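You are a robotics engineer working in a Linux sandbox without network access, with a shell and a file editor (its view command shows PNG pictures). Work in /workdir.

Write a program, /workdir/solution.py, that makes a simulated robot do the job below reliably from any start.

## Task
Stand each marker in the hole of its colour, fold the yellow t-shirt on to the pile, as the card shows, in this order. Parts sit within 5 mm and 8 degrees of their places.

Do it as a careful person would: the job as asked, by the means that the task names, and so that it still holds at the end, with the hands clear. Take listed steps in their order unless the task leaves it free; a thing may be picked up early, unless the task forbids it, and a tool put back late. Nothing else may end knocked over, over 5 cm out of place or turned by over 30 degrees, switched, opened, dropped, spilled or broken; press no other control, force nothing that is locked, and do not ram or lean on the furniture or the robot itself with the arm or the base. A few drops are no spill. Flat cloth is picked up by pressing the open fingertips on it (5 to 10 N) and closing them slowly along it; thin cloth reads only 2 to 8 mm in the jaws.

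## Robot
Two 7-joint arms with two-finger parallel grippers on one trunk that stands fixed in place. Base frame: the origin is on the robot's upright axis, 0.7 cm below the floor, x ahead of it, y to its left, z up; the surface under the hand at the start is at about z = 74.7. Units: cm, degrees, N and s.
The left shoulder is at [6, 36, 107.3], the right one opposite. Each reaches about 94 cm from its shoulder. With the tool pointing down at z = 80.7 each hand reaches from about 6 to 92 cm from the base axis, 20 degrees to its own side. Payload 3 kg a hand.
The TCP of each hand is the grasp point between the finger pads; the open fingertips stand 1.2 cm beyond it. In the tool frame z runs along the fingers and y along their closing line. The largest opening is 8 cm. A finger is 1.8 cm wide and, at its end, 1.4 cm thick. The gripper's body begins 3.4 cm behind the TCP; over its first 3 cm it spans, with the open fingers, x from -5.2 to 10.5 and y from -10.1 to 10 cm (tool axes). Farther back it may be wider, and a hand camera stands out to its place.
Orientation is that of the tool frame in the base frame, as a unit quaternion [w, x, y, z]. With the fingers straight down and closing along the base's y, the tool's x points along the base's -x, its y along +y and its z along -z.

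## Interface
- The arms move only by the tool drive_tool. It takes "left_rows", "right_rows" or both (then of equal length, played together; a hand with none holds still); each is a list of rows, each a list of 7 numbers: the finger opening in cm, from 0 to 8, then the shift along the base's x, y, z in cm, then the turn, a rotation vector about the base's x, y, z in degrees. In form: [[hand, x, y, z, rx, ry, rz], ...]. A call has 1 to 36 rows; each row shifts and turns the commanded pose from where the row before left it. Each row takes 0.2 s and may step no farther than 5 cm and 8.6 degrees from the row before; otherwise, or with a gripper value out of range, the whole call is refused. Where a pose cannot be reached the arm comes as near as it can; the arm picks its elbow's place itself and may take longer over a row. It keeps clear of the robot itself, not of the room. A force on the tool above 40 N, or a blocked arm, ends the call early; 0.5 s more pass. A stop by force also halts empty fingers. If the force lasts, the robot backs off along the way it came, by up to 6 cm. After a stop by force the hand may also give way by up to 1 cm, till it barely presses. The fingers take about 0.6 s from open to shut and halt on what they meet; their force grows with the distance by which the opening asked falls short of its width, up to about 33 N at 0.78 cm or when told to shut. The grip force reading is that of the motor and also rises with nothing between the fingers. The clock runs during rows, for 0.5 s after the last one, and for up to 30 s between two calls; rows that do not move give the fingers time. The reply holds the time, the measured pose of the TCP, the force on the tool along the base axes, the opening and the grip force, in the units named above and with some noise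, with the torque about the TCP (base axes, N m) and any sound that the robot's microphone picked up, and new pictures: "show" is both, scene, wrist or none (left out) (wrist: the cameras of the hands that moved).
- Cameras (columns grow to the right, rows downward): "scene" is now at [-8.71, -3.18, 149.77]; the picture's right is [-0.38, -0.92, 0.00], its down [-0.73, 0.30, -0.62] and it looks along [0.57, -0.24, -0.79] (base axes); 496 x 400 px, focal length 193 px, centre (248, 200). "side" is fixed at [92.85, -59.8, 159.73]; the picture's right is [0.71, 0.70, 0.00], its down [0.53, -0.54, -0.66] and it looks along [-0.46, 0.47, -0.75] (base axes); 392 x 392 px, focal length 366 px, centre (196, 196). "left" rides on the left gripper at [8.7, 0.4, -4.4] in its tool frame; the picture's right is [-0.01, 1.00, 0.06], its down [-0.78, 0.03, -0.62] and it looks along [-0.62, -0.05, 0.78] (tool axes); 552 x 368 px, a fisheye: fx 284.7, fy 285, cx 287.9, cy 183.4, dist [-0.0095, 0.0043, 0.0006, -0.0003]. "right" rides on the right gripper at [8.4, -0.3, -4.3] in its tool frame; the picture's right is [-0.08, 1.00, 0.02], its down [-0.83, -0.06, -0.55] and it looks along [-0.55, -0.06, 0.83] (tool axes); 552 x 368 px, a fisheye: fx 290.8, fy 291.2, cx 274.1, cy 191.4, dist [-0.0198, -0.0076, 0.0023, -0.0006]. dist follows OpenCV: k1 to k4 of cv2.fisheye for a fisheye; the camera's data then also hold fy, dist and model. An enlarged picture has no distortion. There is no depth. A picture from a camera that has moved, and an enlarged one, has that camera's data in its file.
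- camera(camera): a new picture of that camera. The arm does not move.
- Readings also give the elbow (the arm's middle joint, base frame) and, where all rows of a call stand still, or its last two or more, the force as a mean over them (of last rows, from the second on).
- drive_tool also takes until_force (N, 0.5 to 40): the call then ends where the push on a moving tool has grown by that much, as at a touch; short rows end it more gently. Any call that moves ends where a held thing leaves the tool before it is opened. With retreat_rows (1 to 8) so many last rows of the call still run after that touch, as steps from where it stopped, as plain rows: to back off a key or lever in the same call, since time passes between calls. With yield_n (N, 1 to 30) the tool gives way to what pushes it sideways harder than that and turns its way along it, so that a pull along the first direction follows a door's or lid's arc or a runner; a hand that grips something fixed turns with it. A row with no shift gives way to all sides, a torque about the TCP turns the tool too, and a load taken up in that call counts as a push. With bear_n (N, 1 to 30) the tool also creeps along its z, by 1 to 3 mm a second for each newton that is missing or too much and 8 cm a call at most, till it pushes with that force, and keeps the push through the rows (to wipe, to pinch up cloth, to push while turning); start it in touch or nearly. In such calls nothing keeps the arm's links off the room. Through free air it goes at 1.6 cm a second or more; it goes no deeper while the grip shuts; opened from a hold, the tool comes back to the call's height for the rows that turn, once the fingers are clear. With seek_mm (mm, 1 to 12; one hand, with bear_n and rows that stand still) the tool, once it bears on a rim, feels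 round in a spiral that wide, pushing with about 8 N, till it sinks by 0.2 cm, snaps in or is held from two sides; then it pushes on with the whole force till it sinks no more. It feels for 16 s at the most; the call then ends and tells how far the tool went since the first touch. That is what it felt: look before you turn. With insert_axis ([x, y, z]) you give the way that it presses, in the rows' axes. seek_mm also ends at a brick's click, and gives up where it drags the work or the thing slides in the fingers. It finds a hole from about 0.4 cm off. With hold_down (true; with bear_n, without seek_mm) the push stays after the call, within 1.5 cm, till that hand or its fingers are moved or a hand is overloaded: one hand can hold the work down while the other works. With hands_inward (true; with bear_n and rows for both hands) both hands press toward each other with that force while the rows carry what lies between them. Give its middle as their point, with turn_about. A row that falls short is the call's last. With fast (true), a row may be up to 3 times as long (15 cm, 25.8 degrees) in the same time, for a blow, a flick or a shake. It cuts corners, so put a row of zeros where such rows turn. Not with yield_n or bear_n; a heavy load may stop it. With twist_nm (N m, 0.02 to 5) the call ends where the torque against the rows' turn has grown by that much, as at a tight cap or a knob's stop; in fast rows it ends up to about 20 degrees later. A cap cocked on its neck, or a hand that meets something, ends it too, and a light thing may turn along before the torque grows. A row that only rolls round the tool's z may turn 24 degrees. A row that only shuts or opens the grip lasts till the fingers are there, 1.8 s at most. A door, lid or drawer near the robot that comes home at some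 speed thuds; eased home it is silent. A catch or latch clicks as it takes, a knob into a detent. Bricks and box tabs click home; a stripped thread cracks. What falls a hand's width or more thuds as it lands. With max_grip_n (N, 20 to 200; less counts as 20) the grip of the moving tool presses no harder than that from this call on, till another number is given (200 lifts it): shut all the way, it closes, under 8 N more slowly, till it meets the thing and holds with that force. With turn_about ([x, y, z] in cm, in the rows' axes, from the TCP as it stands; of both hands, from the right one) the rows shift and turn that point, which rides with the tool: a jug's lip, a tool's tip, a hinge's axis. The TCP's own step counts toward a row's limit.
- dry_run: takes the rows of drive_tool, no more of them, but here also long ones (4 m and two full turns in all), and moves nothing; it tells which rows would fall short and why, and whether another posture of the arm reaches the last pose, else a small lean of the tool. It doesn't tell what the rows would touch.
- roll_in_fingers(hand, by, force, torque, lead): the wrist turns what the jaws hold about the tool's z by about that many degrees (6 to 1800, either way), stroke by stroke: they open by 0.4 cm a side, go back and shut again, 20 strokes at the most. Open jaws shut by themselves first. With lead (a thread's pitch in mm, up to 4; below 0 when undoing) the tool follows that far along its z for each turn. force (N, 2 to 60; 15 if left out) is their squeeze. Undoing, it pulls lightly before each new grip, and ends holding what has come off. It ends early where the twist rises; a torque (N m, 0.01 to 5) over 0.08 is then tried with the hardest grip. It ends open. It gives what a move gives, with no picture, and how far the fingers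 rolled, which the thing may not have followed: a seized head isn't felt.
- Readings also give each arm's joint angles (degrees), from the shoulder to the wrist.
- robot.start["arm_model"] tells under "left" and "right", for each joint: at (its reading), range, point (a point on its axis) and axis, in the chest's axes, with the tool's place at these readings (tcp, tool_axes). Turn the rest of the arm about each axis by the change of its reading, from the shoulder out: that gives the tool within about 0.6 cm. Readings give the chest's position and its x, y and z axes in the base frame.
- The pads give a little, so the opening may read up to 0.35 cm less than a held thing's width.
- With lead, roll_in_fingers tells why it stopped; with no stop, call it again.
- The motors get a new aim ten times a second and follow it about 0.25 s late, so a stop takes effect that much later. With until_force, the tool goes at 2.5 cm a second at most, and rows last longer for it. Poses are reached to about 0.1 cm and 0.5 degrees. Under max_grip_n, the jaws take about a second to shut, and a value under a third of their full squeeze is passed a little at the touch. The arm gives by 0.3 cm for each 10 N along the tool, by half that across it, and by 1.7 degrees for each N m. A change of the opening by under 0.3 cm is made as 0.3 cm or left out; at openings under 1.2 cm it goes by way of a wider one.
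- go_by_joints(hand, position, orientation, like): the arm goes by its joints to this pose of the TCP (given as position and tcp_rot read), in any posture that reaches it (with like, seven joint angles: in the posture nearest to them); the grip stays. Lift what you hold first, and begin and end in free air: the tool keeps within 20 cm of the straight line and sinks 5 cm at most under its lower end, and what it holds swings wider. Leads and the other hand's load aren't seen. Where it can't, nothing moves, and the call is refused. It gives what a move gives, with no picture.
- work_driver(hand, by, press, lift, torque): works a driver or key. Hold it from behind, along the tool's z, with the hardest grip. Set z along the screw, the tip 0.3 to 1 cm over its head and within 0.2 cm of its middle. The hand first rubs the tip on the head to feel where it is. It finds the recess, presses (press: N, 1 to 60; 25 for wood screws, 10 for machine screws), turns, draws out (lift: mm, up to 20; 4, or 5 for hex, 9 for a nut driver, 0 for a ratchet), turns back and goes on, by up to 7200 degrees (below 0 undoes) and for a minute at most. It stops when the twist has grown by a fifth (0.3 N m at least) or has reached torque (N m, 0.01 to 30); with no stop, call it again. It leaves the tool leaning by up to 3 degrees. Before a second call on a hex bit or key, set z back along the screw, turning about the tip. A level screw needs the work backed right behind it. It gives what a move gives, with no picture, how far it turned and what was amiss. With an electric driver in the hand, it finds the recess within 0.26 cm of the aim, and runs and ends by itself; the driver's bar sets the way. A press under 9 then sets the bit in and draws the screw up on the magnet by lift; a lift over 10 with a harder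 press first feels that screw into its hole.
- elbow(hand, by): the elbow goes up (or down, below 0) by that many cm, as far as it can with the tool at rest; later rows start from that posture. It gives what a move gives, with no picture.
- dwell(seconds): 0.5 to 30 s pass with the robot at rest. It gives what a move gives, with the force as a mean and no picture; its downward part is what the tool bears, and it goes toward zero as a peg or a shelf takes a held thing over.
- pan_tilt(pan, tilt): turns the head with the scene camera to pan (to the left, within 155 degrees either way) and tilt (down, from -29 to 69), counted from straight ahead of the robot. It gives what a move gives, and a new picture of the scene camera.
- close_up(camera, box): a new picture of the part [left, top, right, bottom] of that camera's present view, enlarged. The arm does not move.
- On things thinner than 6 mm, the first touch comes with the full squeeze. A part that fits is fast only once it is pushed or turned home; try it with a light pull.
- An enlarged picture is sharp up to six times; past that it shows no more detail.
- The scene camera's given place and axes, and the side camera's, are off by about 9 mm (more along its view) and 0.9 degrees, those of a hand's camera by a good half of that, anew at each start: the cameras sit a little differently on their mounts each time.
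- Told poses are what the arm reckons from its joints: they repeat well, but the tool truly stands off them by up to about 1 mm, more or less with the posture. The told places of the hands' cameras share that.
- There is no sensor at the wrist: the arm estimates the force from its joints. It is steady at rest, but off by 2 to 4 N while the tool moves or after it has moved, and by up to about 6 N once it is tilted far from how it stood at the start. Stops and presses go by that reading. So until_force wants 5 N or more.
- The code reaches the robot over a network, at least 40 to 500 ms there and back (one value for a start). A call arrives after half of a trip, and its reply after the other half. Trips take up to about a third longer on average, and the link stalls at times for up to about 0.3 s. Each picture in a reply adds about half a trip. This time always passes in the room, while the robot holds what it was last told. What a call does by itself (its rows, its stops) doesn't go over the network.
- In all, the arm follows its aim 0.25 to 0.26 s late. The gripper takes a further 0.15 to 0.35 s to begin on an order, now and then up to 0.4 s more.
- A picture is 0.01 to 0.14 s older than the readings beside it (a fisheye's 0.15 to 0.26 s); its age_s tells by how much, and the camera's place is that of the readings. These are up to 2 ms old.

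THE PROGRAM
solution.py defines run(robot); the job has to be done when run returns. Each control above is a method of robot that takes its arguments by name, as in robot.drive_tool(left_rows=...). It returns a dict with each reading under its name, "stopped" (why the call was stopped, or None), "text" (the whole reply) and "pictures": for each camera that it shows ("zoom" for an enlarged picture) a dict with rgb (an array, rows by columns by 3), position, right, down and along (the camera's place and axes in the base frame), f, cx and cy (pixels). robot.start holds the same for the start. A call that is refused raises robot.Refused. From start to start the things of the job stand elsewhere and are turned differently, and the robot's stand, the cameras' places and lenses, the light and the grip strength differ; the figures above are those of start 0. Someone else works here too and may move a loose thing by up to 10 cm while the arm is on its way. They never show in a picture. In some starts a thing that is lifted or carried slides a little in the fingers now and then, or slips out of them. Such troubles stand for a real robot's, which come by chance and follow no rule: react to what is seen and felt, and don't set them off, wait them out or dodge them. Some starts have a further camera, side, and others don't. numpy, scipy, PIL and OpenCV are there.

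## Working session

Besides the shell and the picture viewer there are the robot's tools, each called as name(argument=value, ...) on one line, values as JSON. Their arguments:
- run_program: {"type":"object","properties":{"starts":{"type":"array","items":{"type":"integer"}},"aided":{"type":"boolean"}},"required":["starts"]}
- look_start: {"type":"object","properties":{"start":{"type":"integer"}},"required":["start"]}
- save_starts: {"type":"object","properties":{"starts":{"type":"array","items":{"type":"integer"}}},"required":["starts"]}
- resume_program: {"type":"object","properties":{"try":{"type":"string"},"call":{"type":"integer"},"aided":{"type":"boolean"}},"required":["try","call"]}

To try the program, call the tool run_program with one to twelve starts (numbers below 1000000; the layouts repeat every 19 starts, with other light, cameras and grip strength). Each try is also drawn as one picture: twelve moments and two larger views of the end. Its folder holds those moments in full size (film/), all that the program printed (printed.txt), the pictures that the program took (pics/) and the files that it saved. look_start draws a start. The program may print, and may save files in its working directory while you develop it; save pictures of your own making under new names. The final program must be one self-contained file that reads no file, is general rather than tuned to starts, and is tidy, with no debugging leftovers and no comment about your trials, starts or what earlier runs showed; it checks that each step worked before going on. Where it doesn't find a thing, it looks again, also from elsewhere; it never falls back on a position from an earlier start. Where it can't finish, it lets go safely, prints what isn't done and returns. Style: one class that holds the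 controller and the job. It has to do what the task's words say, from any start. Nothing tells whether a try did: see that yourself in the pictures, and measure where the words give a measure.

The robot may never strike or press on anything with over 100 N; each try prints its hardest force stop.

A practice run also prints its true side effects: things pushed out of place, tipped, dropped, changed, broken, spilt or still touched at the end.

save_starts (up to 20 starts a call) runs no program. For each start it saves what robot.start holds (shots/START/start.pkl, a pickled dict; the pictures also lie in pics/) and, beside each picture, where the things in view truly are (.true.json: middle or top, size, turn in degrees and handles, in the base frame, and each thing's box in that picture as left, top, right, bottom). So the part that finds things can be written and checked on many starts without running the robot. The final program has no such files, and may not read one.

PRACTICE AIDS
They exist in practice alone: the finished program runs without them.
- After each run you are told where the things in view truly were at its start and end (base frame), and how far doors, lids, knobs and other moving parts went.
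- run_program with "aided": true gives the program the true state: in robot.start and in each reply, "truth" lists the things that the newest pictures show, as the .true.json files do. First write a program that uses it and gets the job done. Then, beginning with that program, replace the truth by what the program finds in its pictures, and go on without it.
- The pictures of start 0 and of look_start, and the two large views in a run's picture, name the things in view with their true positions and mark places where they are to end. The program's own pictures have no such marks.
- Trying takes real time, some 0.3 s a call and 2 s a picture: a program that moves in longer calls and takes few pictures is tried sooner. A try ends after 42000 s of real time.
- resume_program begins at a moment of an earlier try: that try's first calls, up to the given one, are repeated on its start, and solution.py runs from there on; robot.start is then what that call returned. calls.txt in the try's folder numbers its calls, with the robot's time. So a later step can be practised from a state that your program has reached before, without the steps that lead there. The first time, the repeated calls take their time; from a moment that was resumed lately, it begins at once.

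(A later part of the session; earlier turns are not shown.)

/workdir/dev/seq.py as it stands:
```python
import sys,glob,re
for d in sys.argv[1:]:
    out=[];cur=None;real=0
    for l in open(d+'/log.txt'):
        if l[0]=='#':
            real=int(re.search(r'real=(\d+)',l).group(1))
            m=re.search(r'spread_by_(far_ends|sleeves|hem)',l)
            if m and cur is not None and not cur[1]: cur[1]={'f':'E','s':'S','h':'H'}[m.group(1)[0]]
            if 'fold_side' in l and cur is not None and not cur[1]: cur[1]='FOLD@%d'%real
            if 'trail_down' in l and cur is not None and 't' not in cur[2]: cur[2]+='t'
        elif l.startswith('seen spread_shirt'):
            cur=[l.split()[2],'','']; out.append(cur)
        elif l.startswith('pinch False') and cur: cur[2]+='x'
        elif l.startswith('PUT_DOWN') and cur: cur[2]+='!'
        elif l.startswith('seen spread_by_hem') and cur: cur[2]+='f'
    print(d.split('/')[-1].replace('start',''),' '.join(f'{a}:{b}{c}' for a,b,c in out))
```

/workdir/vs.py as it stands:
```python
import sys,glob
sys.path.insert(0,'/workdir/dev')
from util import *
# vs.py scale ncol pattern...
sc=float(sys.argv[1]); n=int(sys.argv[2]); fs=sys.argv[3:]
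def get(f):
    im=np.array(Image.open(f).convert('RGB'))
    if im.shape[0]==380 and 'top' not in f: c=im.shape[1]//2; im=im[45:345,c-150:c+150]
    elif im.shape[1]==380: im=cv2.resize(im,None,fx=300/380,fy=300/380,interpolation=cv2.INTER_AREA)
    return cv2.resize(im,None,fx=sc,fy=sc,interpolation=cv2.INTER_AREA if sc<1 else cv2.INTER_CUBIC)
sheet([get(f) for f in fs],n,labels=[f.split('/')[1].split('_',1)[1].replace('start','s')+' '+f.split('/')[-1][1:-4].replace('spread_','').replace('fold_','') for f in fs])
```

```bash
cd /workdir; python3 dev/seq.py runs/047_*; for s in 137 500 509 140; do echo == $s; grep -E "PUT_DOWN|FLAWS|edges|STOP|hanging|^box|pinch False" runs/047_start$s/log.txt | cut -c1-220 | grep -v "feel_table\|marker" ; done
```

```text
047_137 326:Et 562:S 720:S 493:E 793:S 1061:S 747:S 575:E 1057:S 1104:H 1316:H 1365:H 551:E 827:S! 511:Et 588:S 954:S 886:Hf! 1284:H 1342:H
047_140 357:Et 578:S 703:S 500:E 662:S 420:E 874:Hf 1268:H 1309:FOLD@3634
047_500 373:E 873:S 664:S 606:S! 411:E 665:S 926:Hf 1403:FOLD@4081! 317:x 316:Et 503:E
047_501 244:x 184:Exxt 399:E 708:S 753:S 824:S 481:Et 275:x 277:Et 660:E 295:E 550:Exxt 468:E 170:Exxt
047_502 248:Et 403:E 1063:Hf 1425:FOLD@1768
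047_506 331:E 643:S 582:E 877:S 992:Hf 1343:FOLD@3019
047_509 346:E 754:S 622:E 763:S 727:E 888:S 948:S 1025:H 1367:FOLD@3660t! 401:E
047_510 326:Et 417:E 804:S 1018:H 1402:FOLD@1933
047_511 324:E 1075:Hf 1418:H 1415:H 1431:FOLD@2238
047_514 266:Et 549:E 913:S 1024:Hf 1431:FOLD@2239
047_529 330:Et 420:E 802:S 1029:H 1426:FOLD@1905
047_567 346:E 833:S 1086:Hf 1416:FOLD@1778
== 137
#131 t=250.5 real=350 close_up head_picture<head_picture<look_at_hanging 
hanging False False 38.0 42.8 [14.75 32.85 38.15 14.05]
#140 t=288.1 real=733 drive_tool draw_apart<spread_ends<spread_by_sleeves l[50.11, 21.96, 113.68] F[1.8, -3.8, 0.4] gap0.38 q[-3, -18, 18, 127, 6, 70, -77] r[50.05, -20.86, 113.75] F[0.7, 3.8, -0.6] gap0.38 q[13, -17, 5,
#157 t=351.6 real=1406 close_up head_picture<head_picture<look_at_hanging 
hanging False False 46.8 42.0 [27.85  2.25 35.35 48.35]
#171 t=414.8 real=1984 drive_tool draw_apart<spread_ends<spread_by_sleeves l[50.12, 20.74, 114.05] F[0.2, -4.8, -0.5] gap0.4 q[-8, -18, 24, 126, 8, 71, -77] r[50.12, -19.7, 113.91] F[0.6, 3.6, 0.2] gap0.46 q[16, -16, 4, 
#188 t=488.0 real=2571 drive_tool draw_apart<spread_ends<spread_by_sleeves l[50.15, 21.73, 113.67] F[-0.1, -2.0, -2.0] gap0.36 q[-86, 42, 120, 125, -37, 81, -42] r[50.12, -20.59, 113.74] F[0.0, 1.3, 0.5] gap0.38 q[31, -1
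#198 t=526.9 real=2906 close_up head_picture<head_picture<look_at_hanging 
hanging False False 45.0 42.0 [18.05  2.55 33.25 42.25]
#222 t=620.3 real=3530 close_up head_picture<head_picture<look_at_hanging 
hanging False False 40.0 28.3 [ 1.35  0.25 37.05 36.95]
#223 t=623.8 real=3550 drive_tool draw_apart<spread_ends<spread_by_hem l[50.08, 16.01, 119.77] F[-0.9, -6.0, -2.9] gap0.25 q[-20, -18, 39, 115, 12, 80, -75] r[50.1, -15.0, 119.65] F[-0.4, 2.7, 0.7] gap0.19 q[5, -14, 18, 
box [49.8   1.04] [-178.38   43.86   31.09]
#233 t=659.8 real=3717 close_up head_picture<head_picture<look_at_hanging 
hanging False False 44.4 28.3 [ 1.05  1.05 37.55 38.25]
#234 t=663.3 real=3750 drive_tool draw_apart<spread_ends<spread_by_hem l[50.13, 16.4, 119.8] F[0.2, -4.0, -1.3] gap0.19 q[-78, 36, 120, 114, -30, 88, -41] r[50.17, -15.37, 119.76] F[0.0, 2.1, 0.6] gap0.23 q[0, -14, 22, 1
box [50.24  0.68] [177.26  43.11  31.98]
#244 t=703.5 real=3901 close_up head_picture<head_picture<look_at_hanging 
hanging False True 40.2 28.6 [ 1.15  0.15 36.25 35.95]
#253 t=749.9 real=4120 close_up head_picture<head_picture<look_at_hanging 
hanging False False 48.0 42.0 [ 7.75 26.65 44.65 29.35]
#259 t=772.3 real=4279 drive_tool draw_apart<spread_ends<spread_by_far_ends l[50.09, 18.09, 113.65] F[0.8, -3.3, -1.5] gap0.44 q[-12, -18, 30, 125, 10, 70, -76] r[50.11, -17.03, 113.66] F[-0.5, 2.0, -0.3] gap0.25 q[7, -1
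#268 t=814.2 real=4517 drive_tool draw_apart<spread_ends<spread_by_sleeves l[50.1, 19.59, 113.75] F[1.2, 0.3, -0.6] gap0.29 q[-14, -19, 31, 126, 9, 70, -77] r[50.16, -18.49, 113.71] F[-0.6, -0.8, 1.5] gap0.0 q[16, -15, 5
PUT_DOWN the t-shirt slipped out of the fingers
#278 t=845.1 real=4681 close_up head_picture<head_picture<look_at_hanging 
hanging False False 32.0 42.0 [35.05 30.95 10.05  2.85]
#287 t=887.9 real=4915 drive_tool draw_apart<spread_ends<spread_by_sleeves l[50.14, 19.59, 113.83] F[0.4, -2.2, 0.9] gap0.15 q[-27, -22, 42, 125, 15, 72, -82] r[50.13, -18.6, 113.78] F[0.1, 0.6, -1.2] gap0.23 q[19, -15, 
#297 t=926.0 real=5142 drive_tool draw_apart<spread_ends<spread_by_sleeves l[50.11, 22.26, 113.61] F[1.4, -4.9, 0.2] gap0.4 q[5, -17, 11, 127, 4, 70, -75] r[50.11, -21.1, 113.9] F[-0.2, 3.3, -0.6] gap0.21 q[11, -17, 7, 1
#307 t=953.6 real=5249 close_up head_picture<head_picture<look_at_hanging 
hanging True True 44.2 28.3 [ 1.45  3.15 38.55 35.65]
#317 t=1001.9 real=5451 close_up head_picture<head_picture<look_at_hanging 
hanging False False 45.0 28.3 [ 1.55  1.25 38.35 37.55]
#318 t=1005.8 real=5465 drive_tool draw_apart<spread_ends<spread_by_hem l[50.05, 16.82, 119.58] F[2.5, -4.2, -1.0] gap0.19 q[18, -15, 4, 117, 2, 78, -68] r[50.27, -15.77, 119.72] F[0.0, 3.6, -0.2] gap0.29 q[0, -15, 22, 1
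PUT_DOWN the t-shirt could not be spread out
box [49.22 -0.01] [-176.79   42.19   31.03]
#334 t=1051.6 real=5606 close_up head_picture<head_picture<look_at_hanging 
hanging False False 43.0 28.3 [ 0.55  1.35 36.25 36.85]
#335 t=1055.6 real=5621 drive_tool draw_apart<spread_ends<spread_by_hem l[50.09, 17.17, 119.82] F[2.2, -5.3, -1.6] gap0.23 q[14, -15, 8, 116, 2, 79, -69] r[50.21, -16.05, 119.86] F[0.0, 2.3, -1.3] gap0.4 q[-6, -16, 26, 1
box [50.51  0.91] [177.22  43.78  32.32]
#344 t=1092.5 real=5752 close_up head_picture<head_picture<look_at_hanging 
hanging False True 43.2 29.3 [ 0.15  1.35 36.55 35.75]
== 500
#134 t=259.2 real=394 close_up head_picture<head_picture<look_at_hanging 
hanging False False 40.8 55.2 [24.07 37.07 38.47  5.07]
#140 t=287.9 real=784 drive_tool draw_apart<spread_ends<spread_by_far_ends l[57.28, 31.89, 114.05] F[1.2, -3.8, 1.0] gap0.42 q[-51, -13, 51, 117, 11, 72, -94] r[57.36, -10.71, 113.91] F[1.0, 3.1, 0.1] gap0.4 q[-3, 2, 30,
#150 t=326.5 real=1214 drive_tool draw_apart<spread_ends<spread_by_sleeves l[57.37, 32.85, 114.07] F[1.9, -3.4, -0.4] gap0.23 q[4, -8, -1, 118, 0, 70, -86] r[57.32, -11.61, 114.2] F[2.0, 5.3, -1.7] gap0.65 q[-5, 2, 31, 1
#159 t=362.7 real=1731 drive_tool draw_apart<spread_ends<spread_by_sleeves l[57.31, 32.1, 114.07] F[2.4, -0.4, -2.2] gap0.33 q[2, -8, 2, 117, 0, 71, -86] r[57.36, -11.02, 114.05] F[1.4, 1.0, 0.0] gap0.72 q[-9, 2, 35, 106
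#168 t=400.1 real=2143 drive_tool draw_apart<spread_ends<spread_by_sleeves l[57.36, 33.21, 114.12] F[2.3, -1.6, -0.3] gap0.0 q[-102, 23, 114, 116, -22, 75, -70] r[57.32, -12.08, 114.13] F[1.5, 0.9, -0.8] gap0.65 q[-3, 1,
PUT_DOWN the t-shirt slipped out of the fingers
#179 t=441.8 real=2627 close_up head_picture<head_picture<look_at_hanging 
hanging False False 41.4 55.2 [43.77 27.17  4.27 39.27]
#185 t=475.7 real=3131 drive_tool draw_apart<spread_ends<spread_by_far_ends l[57.33, 32.78, 114.07] F[1.5, -2.6, 1.5] gap0.65 q[-102, 24, 114, 117, -23, 74, -69] r[57.34, -11.54, 113.92] F[1.9, 3.1, -0.3] gap0.47 q[7, 2,
#204 t=551.2 real=3695 close_up head_picture<head_picture<look_at_hanging 
hanging True True 42.6 28.3 [ 0.97  0.67 34.87 36.97]
#213 t=594.1 real=3911 close_up head_picture<head_picture<look_at_hanging 
hanging False True 43.0 28.3 [ 0.37  0.67 35.17 37.07]
box [51.65  3.27] [23.68 44.67 31.2 ]
box [51.88  4.24] [22.68 43.32 17.35]
box [41.93 -0.02] [23.68 22.75 18.26]
box [41.94 -0.01] [23.18 22.88 18.23]
PUT_DOWN the hands could not carry the t-shirt all the way
pinch False {'right': array([ 63.71,   0.  ,  76.17, 160.16,   0.  ,   0.  ,   3.6 ])} [8.0]
#410 t=1105.2 real=5115 close_up head_picture<head_picture<look_at_hanging 
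hanging False False 36.0 47.6 [ 6.17 21.07 34.17  6.47]
#418 t=1133.3 real=5266 close_up head_picture<head_picture<look_at_hanging 
hanging False False 51.0 38.9 [47.37 32.77  4.47 42.37]
== 509
#134 t=275.9 real=380 close_up head_picture<head_picture<look_at_hanging 
hanging False False 43.0 33.3 [43.24 32.74  2.84 30.04]
#149 t=340.8 real=993 drive_tool draw_apart<spread_ends<spread_by_sleeves l[54.94, 3.78, 112.73] F[1.7, -2.6, -1.9] gap0.3 q[-20, 8, 57, 104, -7, 71, -51] r[54.93, -34.05, 112.64] F[1.6, 3.3, -2.2] gap0.19 q[3, -12, -1, 
#158 t=371.3 real=1285 close_up head_picture<head_picture<look_at_hanging 
hanging False False 50.2 58.1 [ 3.74 17.54 41.74 32.74]
#165 t=401.6 real=1658 drive_tool draw_apart<spread_ends<spread_by_far_ends l[54.94, 4.16, 112.72] F[2.2, -3.0, -1.3] gap0.34 q[-28, 10, 65, 104, -9, 72, -50] r[54.84, -34.58, 112.66] F[1.0, 3.8, -2.1] gap0.23 q[-11, -12
#175 t=445.0 real=2001 drive_tool draw_apart<spread_ends<spread_by_sleeves l[54.95, 5.21, 112.74] F[1.1, -2.2, -0.8] gap0.38 q[-7, 4, 41, 106, -3, 71, -55] r[54.94, -35.22, 112.64] F[2.1, 2.6, -0.1] gap0.23 q[-9, -12, 9,
#184 t=479.8 real=2254 close_up head_picture<head_picture<look_at_hanging 
hanging False False 43.4 58.1 [11.04 15.64 37.34 36.34]
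#190 t=505.5 real=2518 drive_tool draw_apart<spread_ends<spread_by_far_ends l[54.9, 6.22, 112.78] F[-0.1, -2.7, -1.4] gap0.3 q[-4, 3, 37, 107, -2, 70, -57] r[54.81, -36.68, 112.66] F[0.4, 2.4, -1.9] gap0.3 q[-12, -13, 10
#199 t=554.3 real=2986 drive_tool draw_apart<spread_ends<spread_by_sleeves l[54.86, 4.06, 112.68] F[0.8, -2.1, -1.8] gap0.49 q[14, 4, 20, 105, -1, 70, -56] r[55.01, -34.42, 112.77] F[0.5, 2.1, -1.2] gap0.38 q[-23, -13, 2
#209 t=598.6 real=3347 drive_tool draw_apart<spread_ends<spread_by_sleeves l[54.91, 7.06, 112.68] F[2.0, -3.2, -0.1] gap0.38 q[2, 2, 29, 108, -1, 70, -59] r[54.9, -37.45, 112.59] F[0.9, 3.1, -1.1] gap0.38 q[-6, -12, 4, 1
#219 t=626.0 real=3491 close_up head_picture<head_picture<look_at_hanging 
hanging False True 44.8 28.3 [ 0.84  1.74 37.14 36.44]
box [ 51.16 -17.09] [65.12 43.51 30.97]
#226 t=656.5 real=3620 drive_tool gather<pinch<pinch l[45.51, 6.23, 74.91] F[2.0, 0.7, 0.4] gap2.89 q[29, 30, 6, 135, -12, 16, -69] r[34.0, -14.56, 74.52] F[1.2, 1.3, 1.6] gap2.58 q[27, 22, 1, 158, -41, 1, 4] STOP stoppe
box [ 51.05 -16.67] [64.62 42.91 17.79]
box [ 46.04 -27.08] [73.62 21.96 18.64]
box [ 46.04 -27.08] [73.62 21.96 18.6 ]
edges [[0.7, 0.1, 3.7], [1.2, 0.4, 2.4], [0.8, 0.6, 1.9], [1.0, 0.6, 7.8]]
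box [56.24 18.66] [ 2.9  23.41 19.53]
FLAWS ["the t-shirt is not of the pile's size"]
#276 t=841.0 real=4654 close_up head_picture<head_picture<look_at_hanging 
hanging False False 35.2 33.3 [33.04 31.64  6.54 21.54]
PUT_DOWN None
#293 t=900.1 real=5008 close_up head_picture<head_picture<look_at_hanging 
hanging False False 39.6 58.1 [11.84 -0.56 31.54 38.74]
== 140
#132 t=247.4 real=332 close_up head_picture<head_picture<look_at_hanging 
hanging False False 37.8 38.8 [29.59 41.59 36.59  4.99]
#140 t=290.1 real=828 drive_tool draw_apart<spread_ends<spread_by_sleeves l[49.29, 21.97, 114.14] F[-1.9, -3.2, -1.8] gap0.46 q[-1, -19, 17, 128, 6, 71, -77] r[49.26, -14.64, 114.2] F[0.2, 3.5, -0.5] gap0.43 q[11, -14, 1
#149 t=327.6 real=1374 drive_tool draw_apart<spread_ends<spread_by_sleeves l[49.33, 24.67, 114.19] F[-3.0, -2.9, 0.3] gap0.43 q[13, -20, 1, 129, 1, 70, -76] r[49.32, -17.37, 114.25] F[1.1, 4.8, -1.2] gap0.63 q[-8, -18, 2
#159 t=357.6 real=1665 close_up head_picture<head_picture<look_at_hanging 
hanging False False 36.8 45.3 [29.89  6.79 14.59 45.19]
#165 t=379.6 real=1915 drive_tool draw_apart<spread_ends<spread_by_far_ends l[49.24, 25.58, 114.27] F[-2.8, -4.3, -0.1] gap0.4 q[43, -23, -26, 129, -10, 72, -68] r[49.25, -18.31, 114.24] F[-0.7, 4.7, -0.9] gap0.4 q[2, -1
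#175 t=417.5 real=2234 drive_tool draw_apart<spread_ends<spread_by_sleeves l[49.33, 21.34, 114.18] F[-2.0, 0.2, -2.0] gap0.46 q[13, -18, 5, 128, 2, 71, -73] r[49.4, -14.1, 114.34] F[-0.3, 3.0, -0.6] gap0.36 q[-5, -15, 29
#185 t=455.7 real=2522 close_up head_picture<head_picture<look_at_hanging 
hanging False False 44.6 45.3 [45.19 42.69 20.39 27.79]
#200 t=508.9 real=3003 drive_tool draw_apart<spread_by_hem<spread_shirt l[49.43, 17.82, 120.09] F[-3.3, -2.1, -1.4] gap0.2 q[0, -18, 20, 117, 6, 80, -72] r[49.38, -10.68, 120.32] F[0.3, 1.3, -0.9] gap0.17 q[0, -12, 27, 1
#202 t=510.4 real=3012 close_up head_picture<head_picture<look_at_hanging 
hanging True True 44.0 27.3 [ 0.69  1.99 35.19 34.99]
#212 t=549.1 real=3230 close_up head_picture<head_picture<look_at_hanging 
hanging False True 44.0 28.3 [ 0.59  1.69 35.49 35.39]
box [45.17  3.06] [53.67 43.18 31.25]
#222 t=589.7 real=3439 close_up head_picture<head_picture<look_at_hanging 
hanging False True 43.6 28.3 [ 1.09  0.59 35.59 35.59]
box [44.69  3.32] [57.52 43.65 31.17]
box [44.42  3.48] [57.02 42.81 17.49]
box [38.02 -5.72] [64.02 21.58 17.73]
box [38.05 -5.72] [64.02 21.57 17.76]
edges [[2.1, 0.9, -3.2], [0.2, 0.0, -3.2], [-0.9, -1.0, 1.9], [0.1, -0.2, 4.8]]
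edges [[0.4, -0.3, 0.4], [0.2, -0.0, -3.2], [-0.8, -1.0, -6.9], [0.3, -0.1, 4.7]]
box [49.2  31.99] [28.82 21.44 18.31]
FLAWS []
edges [[0.4, -0.1, -0.1], [0.2, -0.1, -3.6], [-0.7, -0.9, 1.0], [0.4, 0.0, 4.6]]
box [43.11 43.08] [24.2  21.55 18.3 ]
FLAWS []
```

```bash
cd /workdir && grep -n -B22 -A6 "could not carry" runs/047_start500/log.txt | cut -c1-420; grep -B6 -A6 "^#226" runs/047_start509/log.txt | cut -c1-420; python3 vs.py 1.0 5 $(ls runs/047_start501/v*.png | head -15)
```

```text
425-SLID None (array([53.18, 30.32]), 18.434980392456055) [72.32 36.24] 28.434980392456055 {'name': 'shirt board', 'centre': [72.3, 36.3, 74.6], 'size': [21.8, 26.1, 0.6], 'yaw': -63.0, 'tilt': 0, 'foot_top_z': [74.3, 75.0]}
426-#317 t=880.1 real=4478 drive_tool travel<from_above<look_at_pile l[77.91, 36.29, 106.71] F[0.6, -2.1, 0.1] gap8.0 q[14, 39, -22, 64, 13, 84, -6] 
427-#318 t=880.1 real=4479 camera hand_picture<hand_picture<from_above 
428-pile namespace(middle=array([72.38, 36.21]), angle=28.300796508789062, length=21.635211944580078, width=18.400489807128906, rims={0: np.float64(12.817605972290039), 90: np.float64(10.800244903564453), -90: np.float64(10.600244903564452)}, bare_corner=array([11.32,  9.4 ])) middle [52.2  5. ]
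429-#319 t=884.2 real=4481 drive_tool travel<from_above<shirt_from_above l[47.51, 0.05, 106.72] F[1.9, -3.5, 1.1] gap8.0 q[46, 14, -11, 99, 17, 90, 30] 
430-#320 t=884.2 real=4482 camera hand_picture<hand_picture<from_above 
431-above take_packet 371 False {'name': 'yellow t-shirt', 'centre': [42.9, 0.6, 75.7], 'corners': [[29.1, 0.6, 75.5], [38.1, -10.9, 77.5], [55.2, -3.6, 77.0], [47.5, 11.8, 76.2]], 'top_z': 78.3, 'own_corners': [[31.3, -3.0, 75.5], [37.8, -4.8, 75.3], [38.3, 3.4, 76.4], [39.1, 0.1, 75.1]], 'lies_open': 0.26, 'neck': [33.5, -3.7, 74.5]}
432-box [41.94 -0.01] [23.18 22.88 18.23]
433-#321 t=890.1 real=4493 drive_tool travel<come_to<pinch l[48.14, 10.27, 76.62] F[1.2, 0.8, 1.7] gap4.4 q[34, 27, -2, 134, 52, 21, -84] r[53.7, -2.59, 76.69] F[0.2, -0.1, 0.7] gap4.3 q[2, 44, 31, 112, -11, 39, -78] 
434-#322 t=898.7 real=4591 drive_tool gather<pinch<pinch l[48.13, 10.08, 76.52] F[0.7, -1.9, 7.5] gap0.85 q[34, 28, -1, 134, 52, 21, -85] r[53.55, -2.52, 76.18] F[0.3, -2.0, 7.0] gap0.78 q[2, 44, 30, 112, -12, 38, -78] 
435-pinch True {'left': array([ 48.17,  10.17,  76.64, -66.82, -12.84, -10.  ,   4.4 ]), 'right': array([ 53.61,  -2.54,  76.64, 113.18, -12.84,  10.  ,   4.4 ])} [0.85, 0.78]
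436-#323 t=902.0 real=4624 drive_tool carry<take_packet<lay_on_pile l[43.03, 7.95, 104.98] F[2.1, -1.3, 2.3] gap0.72 q[46, -18, -10, 143, 8, 45, -48] r[45.78, -5.65, 105.21] F[-0.4, 0.2, -0.1] gap0.75 q[-15, -13, 48, 133, 27, 55, -85] 
437-#324 t=906.1 real=4660 drive_tool carry<lay_on_pile<fold_shirt l[72.65, 38.02, 104.66] F[1.2, -2.9, 1.2] gap0.7 q[26, 19, -33, 104, 24, 51, -83] r[76.94, 23.9, 104.84] F[1.8, 3.0, -0.7] gap0.72 q[32, 75, 32, 23, -25, 37, -76] 
438-   TEXT right hand out of reach, approached as far as the arm can: row 15 (row 15: the arm is stretched; short by 1.8 cm and 2.0 degrees) | left joints allow a turn about the tool's z of: [130.0, -220.0] | right joints allow a turn about the tool's z of: [200.0, -130.0]
439-#325 t=907.5 real=4670 drive_tool carry<lay_on_pile<fold_shirt l[74.08, 39.28, 104.75] F[1.8, -6.1, -0.1] gap0.7 q[24, 22, -33, 100, 26, 52, -84] r[76.87, 24.08, 104.79] F[1.6, 6.2, -1.2] gap0.72 q[34, 71, 18, 29, -9, 34, -80] 
440-   TEXT right hand out of reach, approached as far as the arm can: row 1 (row 1: the arm is stretched; short by 2.7 cm and 3.0 degrees) | left joints allow a turn about the tool's z of: [130.0, -220.0] | right joints allow a turn about the tool's z of: [210.0, -130.0]
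441-#326 t=908.4 real=4677 drive_tool carry<lay_on_pile<fold_shirt l[75.1, 40.12, 104.81] F[1.3, -8.3, 1.9] gap0.72 q[23, 23, -32, 97, 26, 54, -85] r[76.89, 24.1, 104.73] F[0.4, 8.5, -1.4] gap0.72 q[35, 70, 14, 30, -4, 33, -80] 
442-   TEXT right hand out of reach, approached as far as the arm can: row 1 (row 1: the arm is stretched; short by 2.7 cm and 3.0 degrees) | left joints allow a turn about the tool's z of: [130.0, -220.0] | right joints allow a turn about the tool's z of: [210.0, -130.0]
443-#327 t=909.2 real=4684 drive_tool carry<lay_on_pile<fold_shirt l[75.71, 40.79, 104.87] F[1.5, -11.5, 2.1] gap0.72 q[22, 24, -32, 96, 27, 54, -85] r[76.81, 24.16, 104.73] F[0.6, 10.2, -1.1] gap0.7 q[35, 70, 14, 30, -4, 33, -80] 
444-   TEXT right hand out of reach, approached as far as the arm can: row 1 (row 1: the arm is stretched; short by 2.7 cm and 3.0 degrees) | left joints allow a turn about the tool's z of: [130.0, -220.0] | right joints allow a turn about the tool's z of: [210.0, -130.0]
445-#328 t=910.1 real=4691 drive_tool carry<lay_on_pile<fold_shirt l[76.17, 41.29, 104.81] F[0.6, -13.0, 0.7] gap0.72 q[21, 26, -32, 94, 28, 54, -85] r[76.83, 24.25, 104.74] F[1.6, 11.7, -0.3] gap0.7 q[35, 70, 14, 30, -4, 32, -80] 
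446-   TEXT right hand out of reach, approached as far as the arm can: row 1 (row 1: the arm is stretched; short by 2.7 cm and 3.0 degrees) | left joints allow a turn about the tool's z of: [130.0, -220.0] | right joints allow a turn about the tool's z of: [210.0, -130.0]
447:PUT_DOWN the hands could not carry the t-shirt all the way
448-#329 t=912.0 real=4708 drive_tool put_down<put_down<fold_shirt l[76.19, 41.33, 126.28] F[-0.1, -11.2, -0.1] gap0.72 q[15, 25, -32, 62, 23, 84, -77] r[76.69, 24.08, 124.23] F[2.8, 11.1, 0.1] gap0.7 q[36, 65, 18, 25, -4, 18, -85] 
449-   TEXT right hand out of reach, approached as far as the arm can: row 5 (row 5: the arm is stretched; short by 2.2 cm and 3.0 degrees) | left joints allow a turn about the tool's z of: [130.0, -200.0] | right joints allow a turn about the tool's z of: [210.0, -130.0]
450-#330 t=917.3 real=4755 drive_tool put_down<put_down<fold_shirt l[51.79, 13.75, 84.65] F[1.8, -9.9, 1.8] gap0.7 q[38, 16, -9, 144, 21, 6, -54] r[52.82, -3.4, 84.55] F[1.2, 9.0, -0.3] gap0.7 q[72, 27, -35, 130, 143, 29, -209] 
451-#331 t=920.5 real=4793 drive_tool let_go<put_down<put_down l[51.83, 14.19, 94.56] F[0.3, -1.1, 0.5] gap3.5 q[46, 0, -20, 145, 2, 21, -40] r[52.72, -3.79, 94.41] F[2.5, -1.4, -0.5] gap3.48 q[85, 14, -48, 132, 126, 19, -196] 
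452-#332 t=928.1 real=4807 drive_tool travel<park<let_go l[30.06, 48.03, 120.04] F[1.5, -1.1, 0.5] gap8.0 q[6, -58, -20, 143, -17, 94, -5] r[30.17, -48.05, 119.86] F[1.3, -0.5, 0.7] gap7.97 q[112, 61, -155, 143, 21, 95, -54] 
453-#333 t=929.9 real=4808 go_by_joints unwind<park<let_go l[30.05, 48.03, 120.01] F[0.4, -0.1, 2.3] gap8.0 q[-26, -53, -1, 144, -1, 89, -26] 
#223 t=648.2 real=3595 drive_tool travel<park<let_go l[29.93, 47.99, 120.06] F[1.5, 0.1, -0.4] gap7.75 q[-17, -54, -6, 144, -5, 90, -21] r[29.96, -48.01, 119.98] F[-0.3, -0.7, -0.9] gap7.75 q[-23, -54, -2, 144, -2, 90, -24] 
#224 t=648.2 real=3595 close_up head_picture<head_picture<look_at_shirt 
seen spread_shirt 1367 False {'name': 'yellow t-shirt', 'centre': [50.0, -18.3, 73.4], 'corners': [[29.8, -25.2, 72.4], [60.3, -39.0, 74.5], [73.8, -5.1, 73.9], [46.1, 8.4, 73.9]], 'top_z': 75.7, 'own_corners': [[46.3, 8.3, 75.0], [73.8, -5.1, 73.9], [54.8, -35.8, 74.7], [29.3, -18.6, 66.1]], 'lies_open': 0.87, 'neck': [42.1, -35.6, 73.6]}
fit False [  50.87  -17.34 -115.88    1.01    0.08   99.46] 0.947
box [ 51.16 -17.09] [65.12 43.51 30.97]
#225 t=654.2 real=3602 drive_tool travel<come_to<pinch l[45.53, 6.23, 75.4] F[2.5, 1.3, -1.2] gap2.96 q[29, 29, 6, 136, -12, 15, -69] r[33.89, -14.62, 74.73] F[0.9, 0.6, 0.0] gap2.96 q[26, 21, 2, 158, -40, 1, 4] 
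#226 t=656.5 real=3620 drive_tool gather<pinch<pinch l[45.51, 6.23, 74.91] F[2.0, 0.7, 0.4] gap2.89 q[29, 30, 6, 135, -12, 16, -69] r[34.0, -14.56, 74.52] F[1.2, 1.3, 1.6] gap2.58 q[27, 22, 1, 158, -41, 1, 4] STOP stopped in row 7 (left hand): the force on the tool passed its limit at 40 N (the readings are from after the stop); the commanded pose is now the mea
   TEXT left joints allow a turn about the tool's z of: [180.0, -240.0] | right joints allow a turn about the tool's z of: [200.0, -240.0] | stops so far: 1, the hardest at 40 N | stopped in row 7 (left hand): the force on the tool passed its limit at 40 N (the readings are from after the stop); the commanded pose is now the measured one
#227 t=658.5 real=3636 drive_tool gather<pinch<pinch l[45.55, 6.18, 74.94] F[1.5, 0.3, 0.6] gap0.19 q[29, 30, 6, 135, -12, 16, -69] r[34.03, -14.59, 74.53] F[0.5, 0.9, 0.9] gap0.27 q[28, 22, 0, 158, -41, 1, 4] 
pinch True {'left': array([  45.61,    6.08,   75.44, -114.88,    0.  ,    0.  ,    3.  ]), 'right': array([ 33.87, -14.58,  74.84,  65.12,   0.  ,   0.  ,   3.  ])} [0.19, 0.27]
#228 t=661.1 real=3660 drive_tool carry<fold_over<fold_side l[54.78, 1.83, 76.82] F[1.0, 0.2, -0.9] gap0.19 q[25, 51, 11, 86, -4, 73, -78] r[46.46, -20.46, 77.23] F[1.7, 1.4, -1.7] gap0.27 q[-20, 32, 33, 132, 1, 45, -54] 
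#229 t=664.3 real=3677 drive_tool let_go<fold_over<fold_side l[57.54, 0.57, 93.01] F[2.5, -0.7, 0.2] gap3.5 q[24, 42, 13, 76, -3, 92, -78] r[49.13, -21.66, 93.05] F[2.5, 1.3, -2.3] gap3.46 q[-28, 12, 41, 128, 11, 67, -58] 
#230 t=669.4 real=3680 drive_tool travel<park<let_go l[29.95, 48.05, 120.04] F[1.1, 0.0, -1.3] gap7.79 q[-17, -54, -6, 144, -5, 90, -21] r[29.9, -48.17, 120.02] F[0.9, 1.3, -0.3] gap7.94 q[-51, -56, 15, 143, 12, 92, -42] 
```

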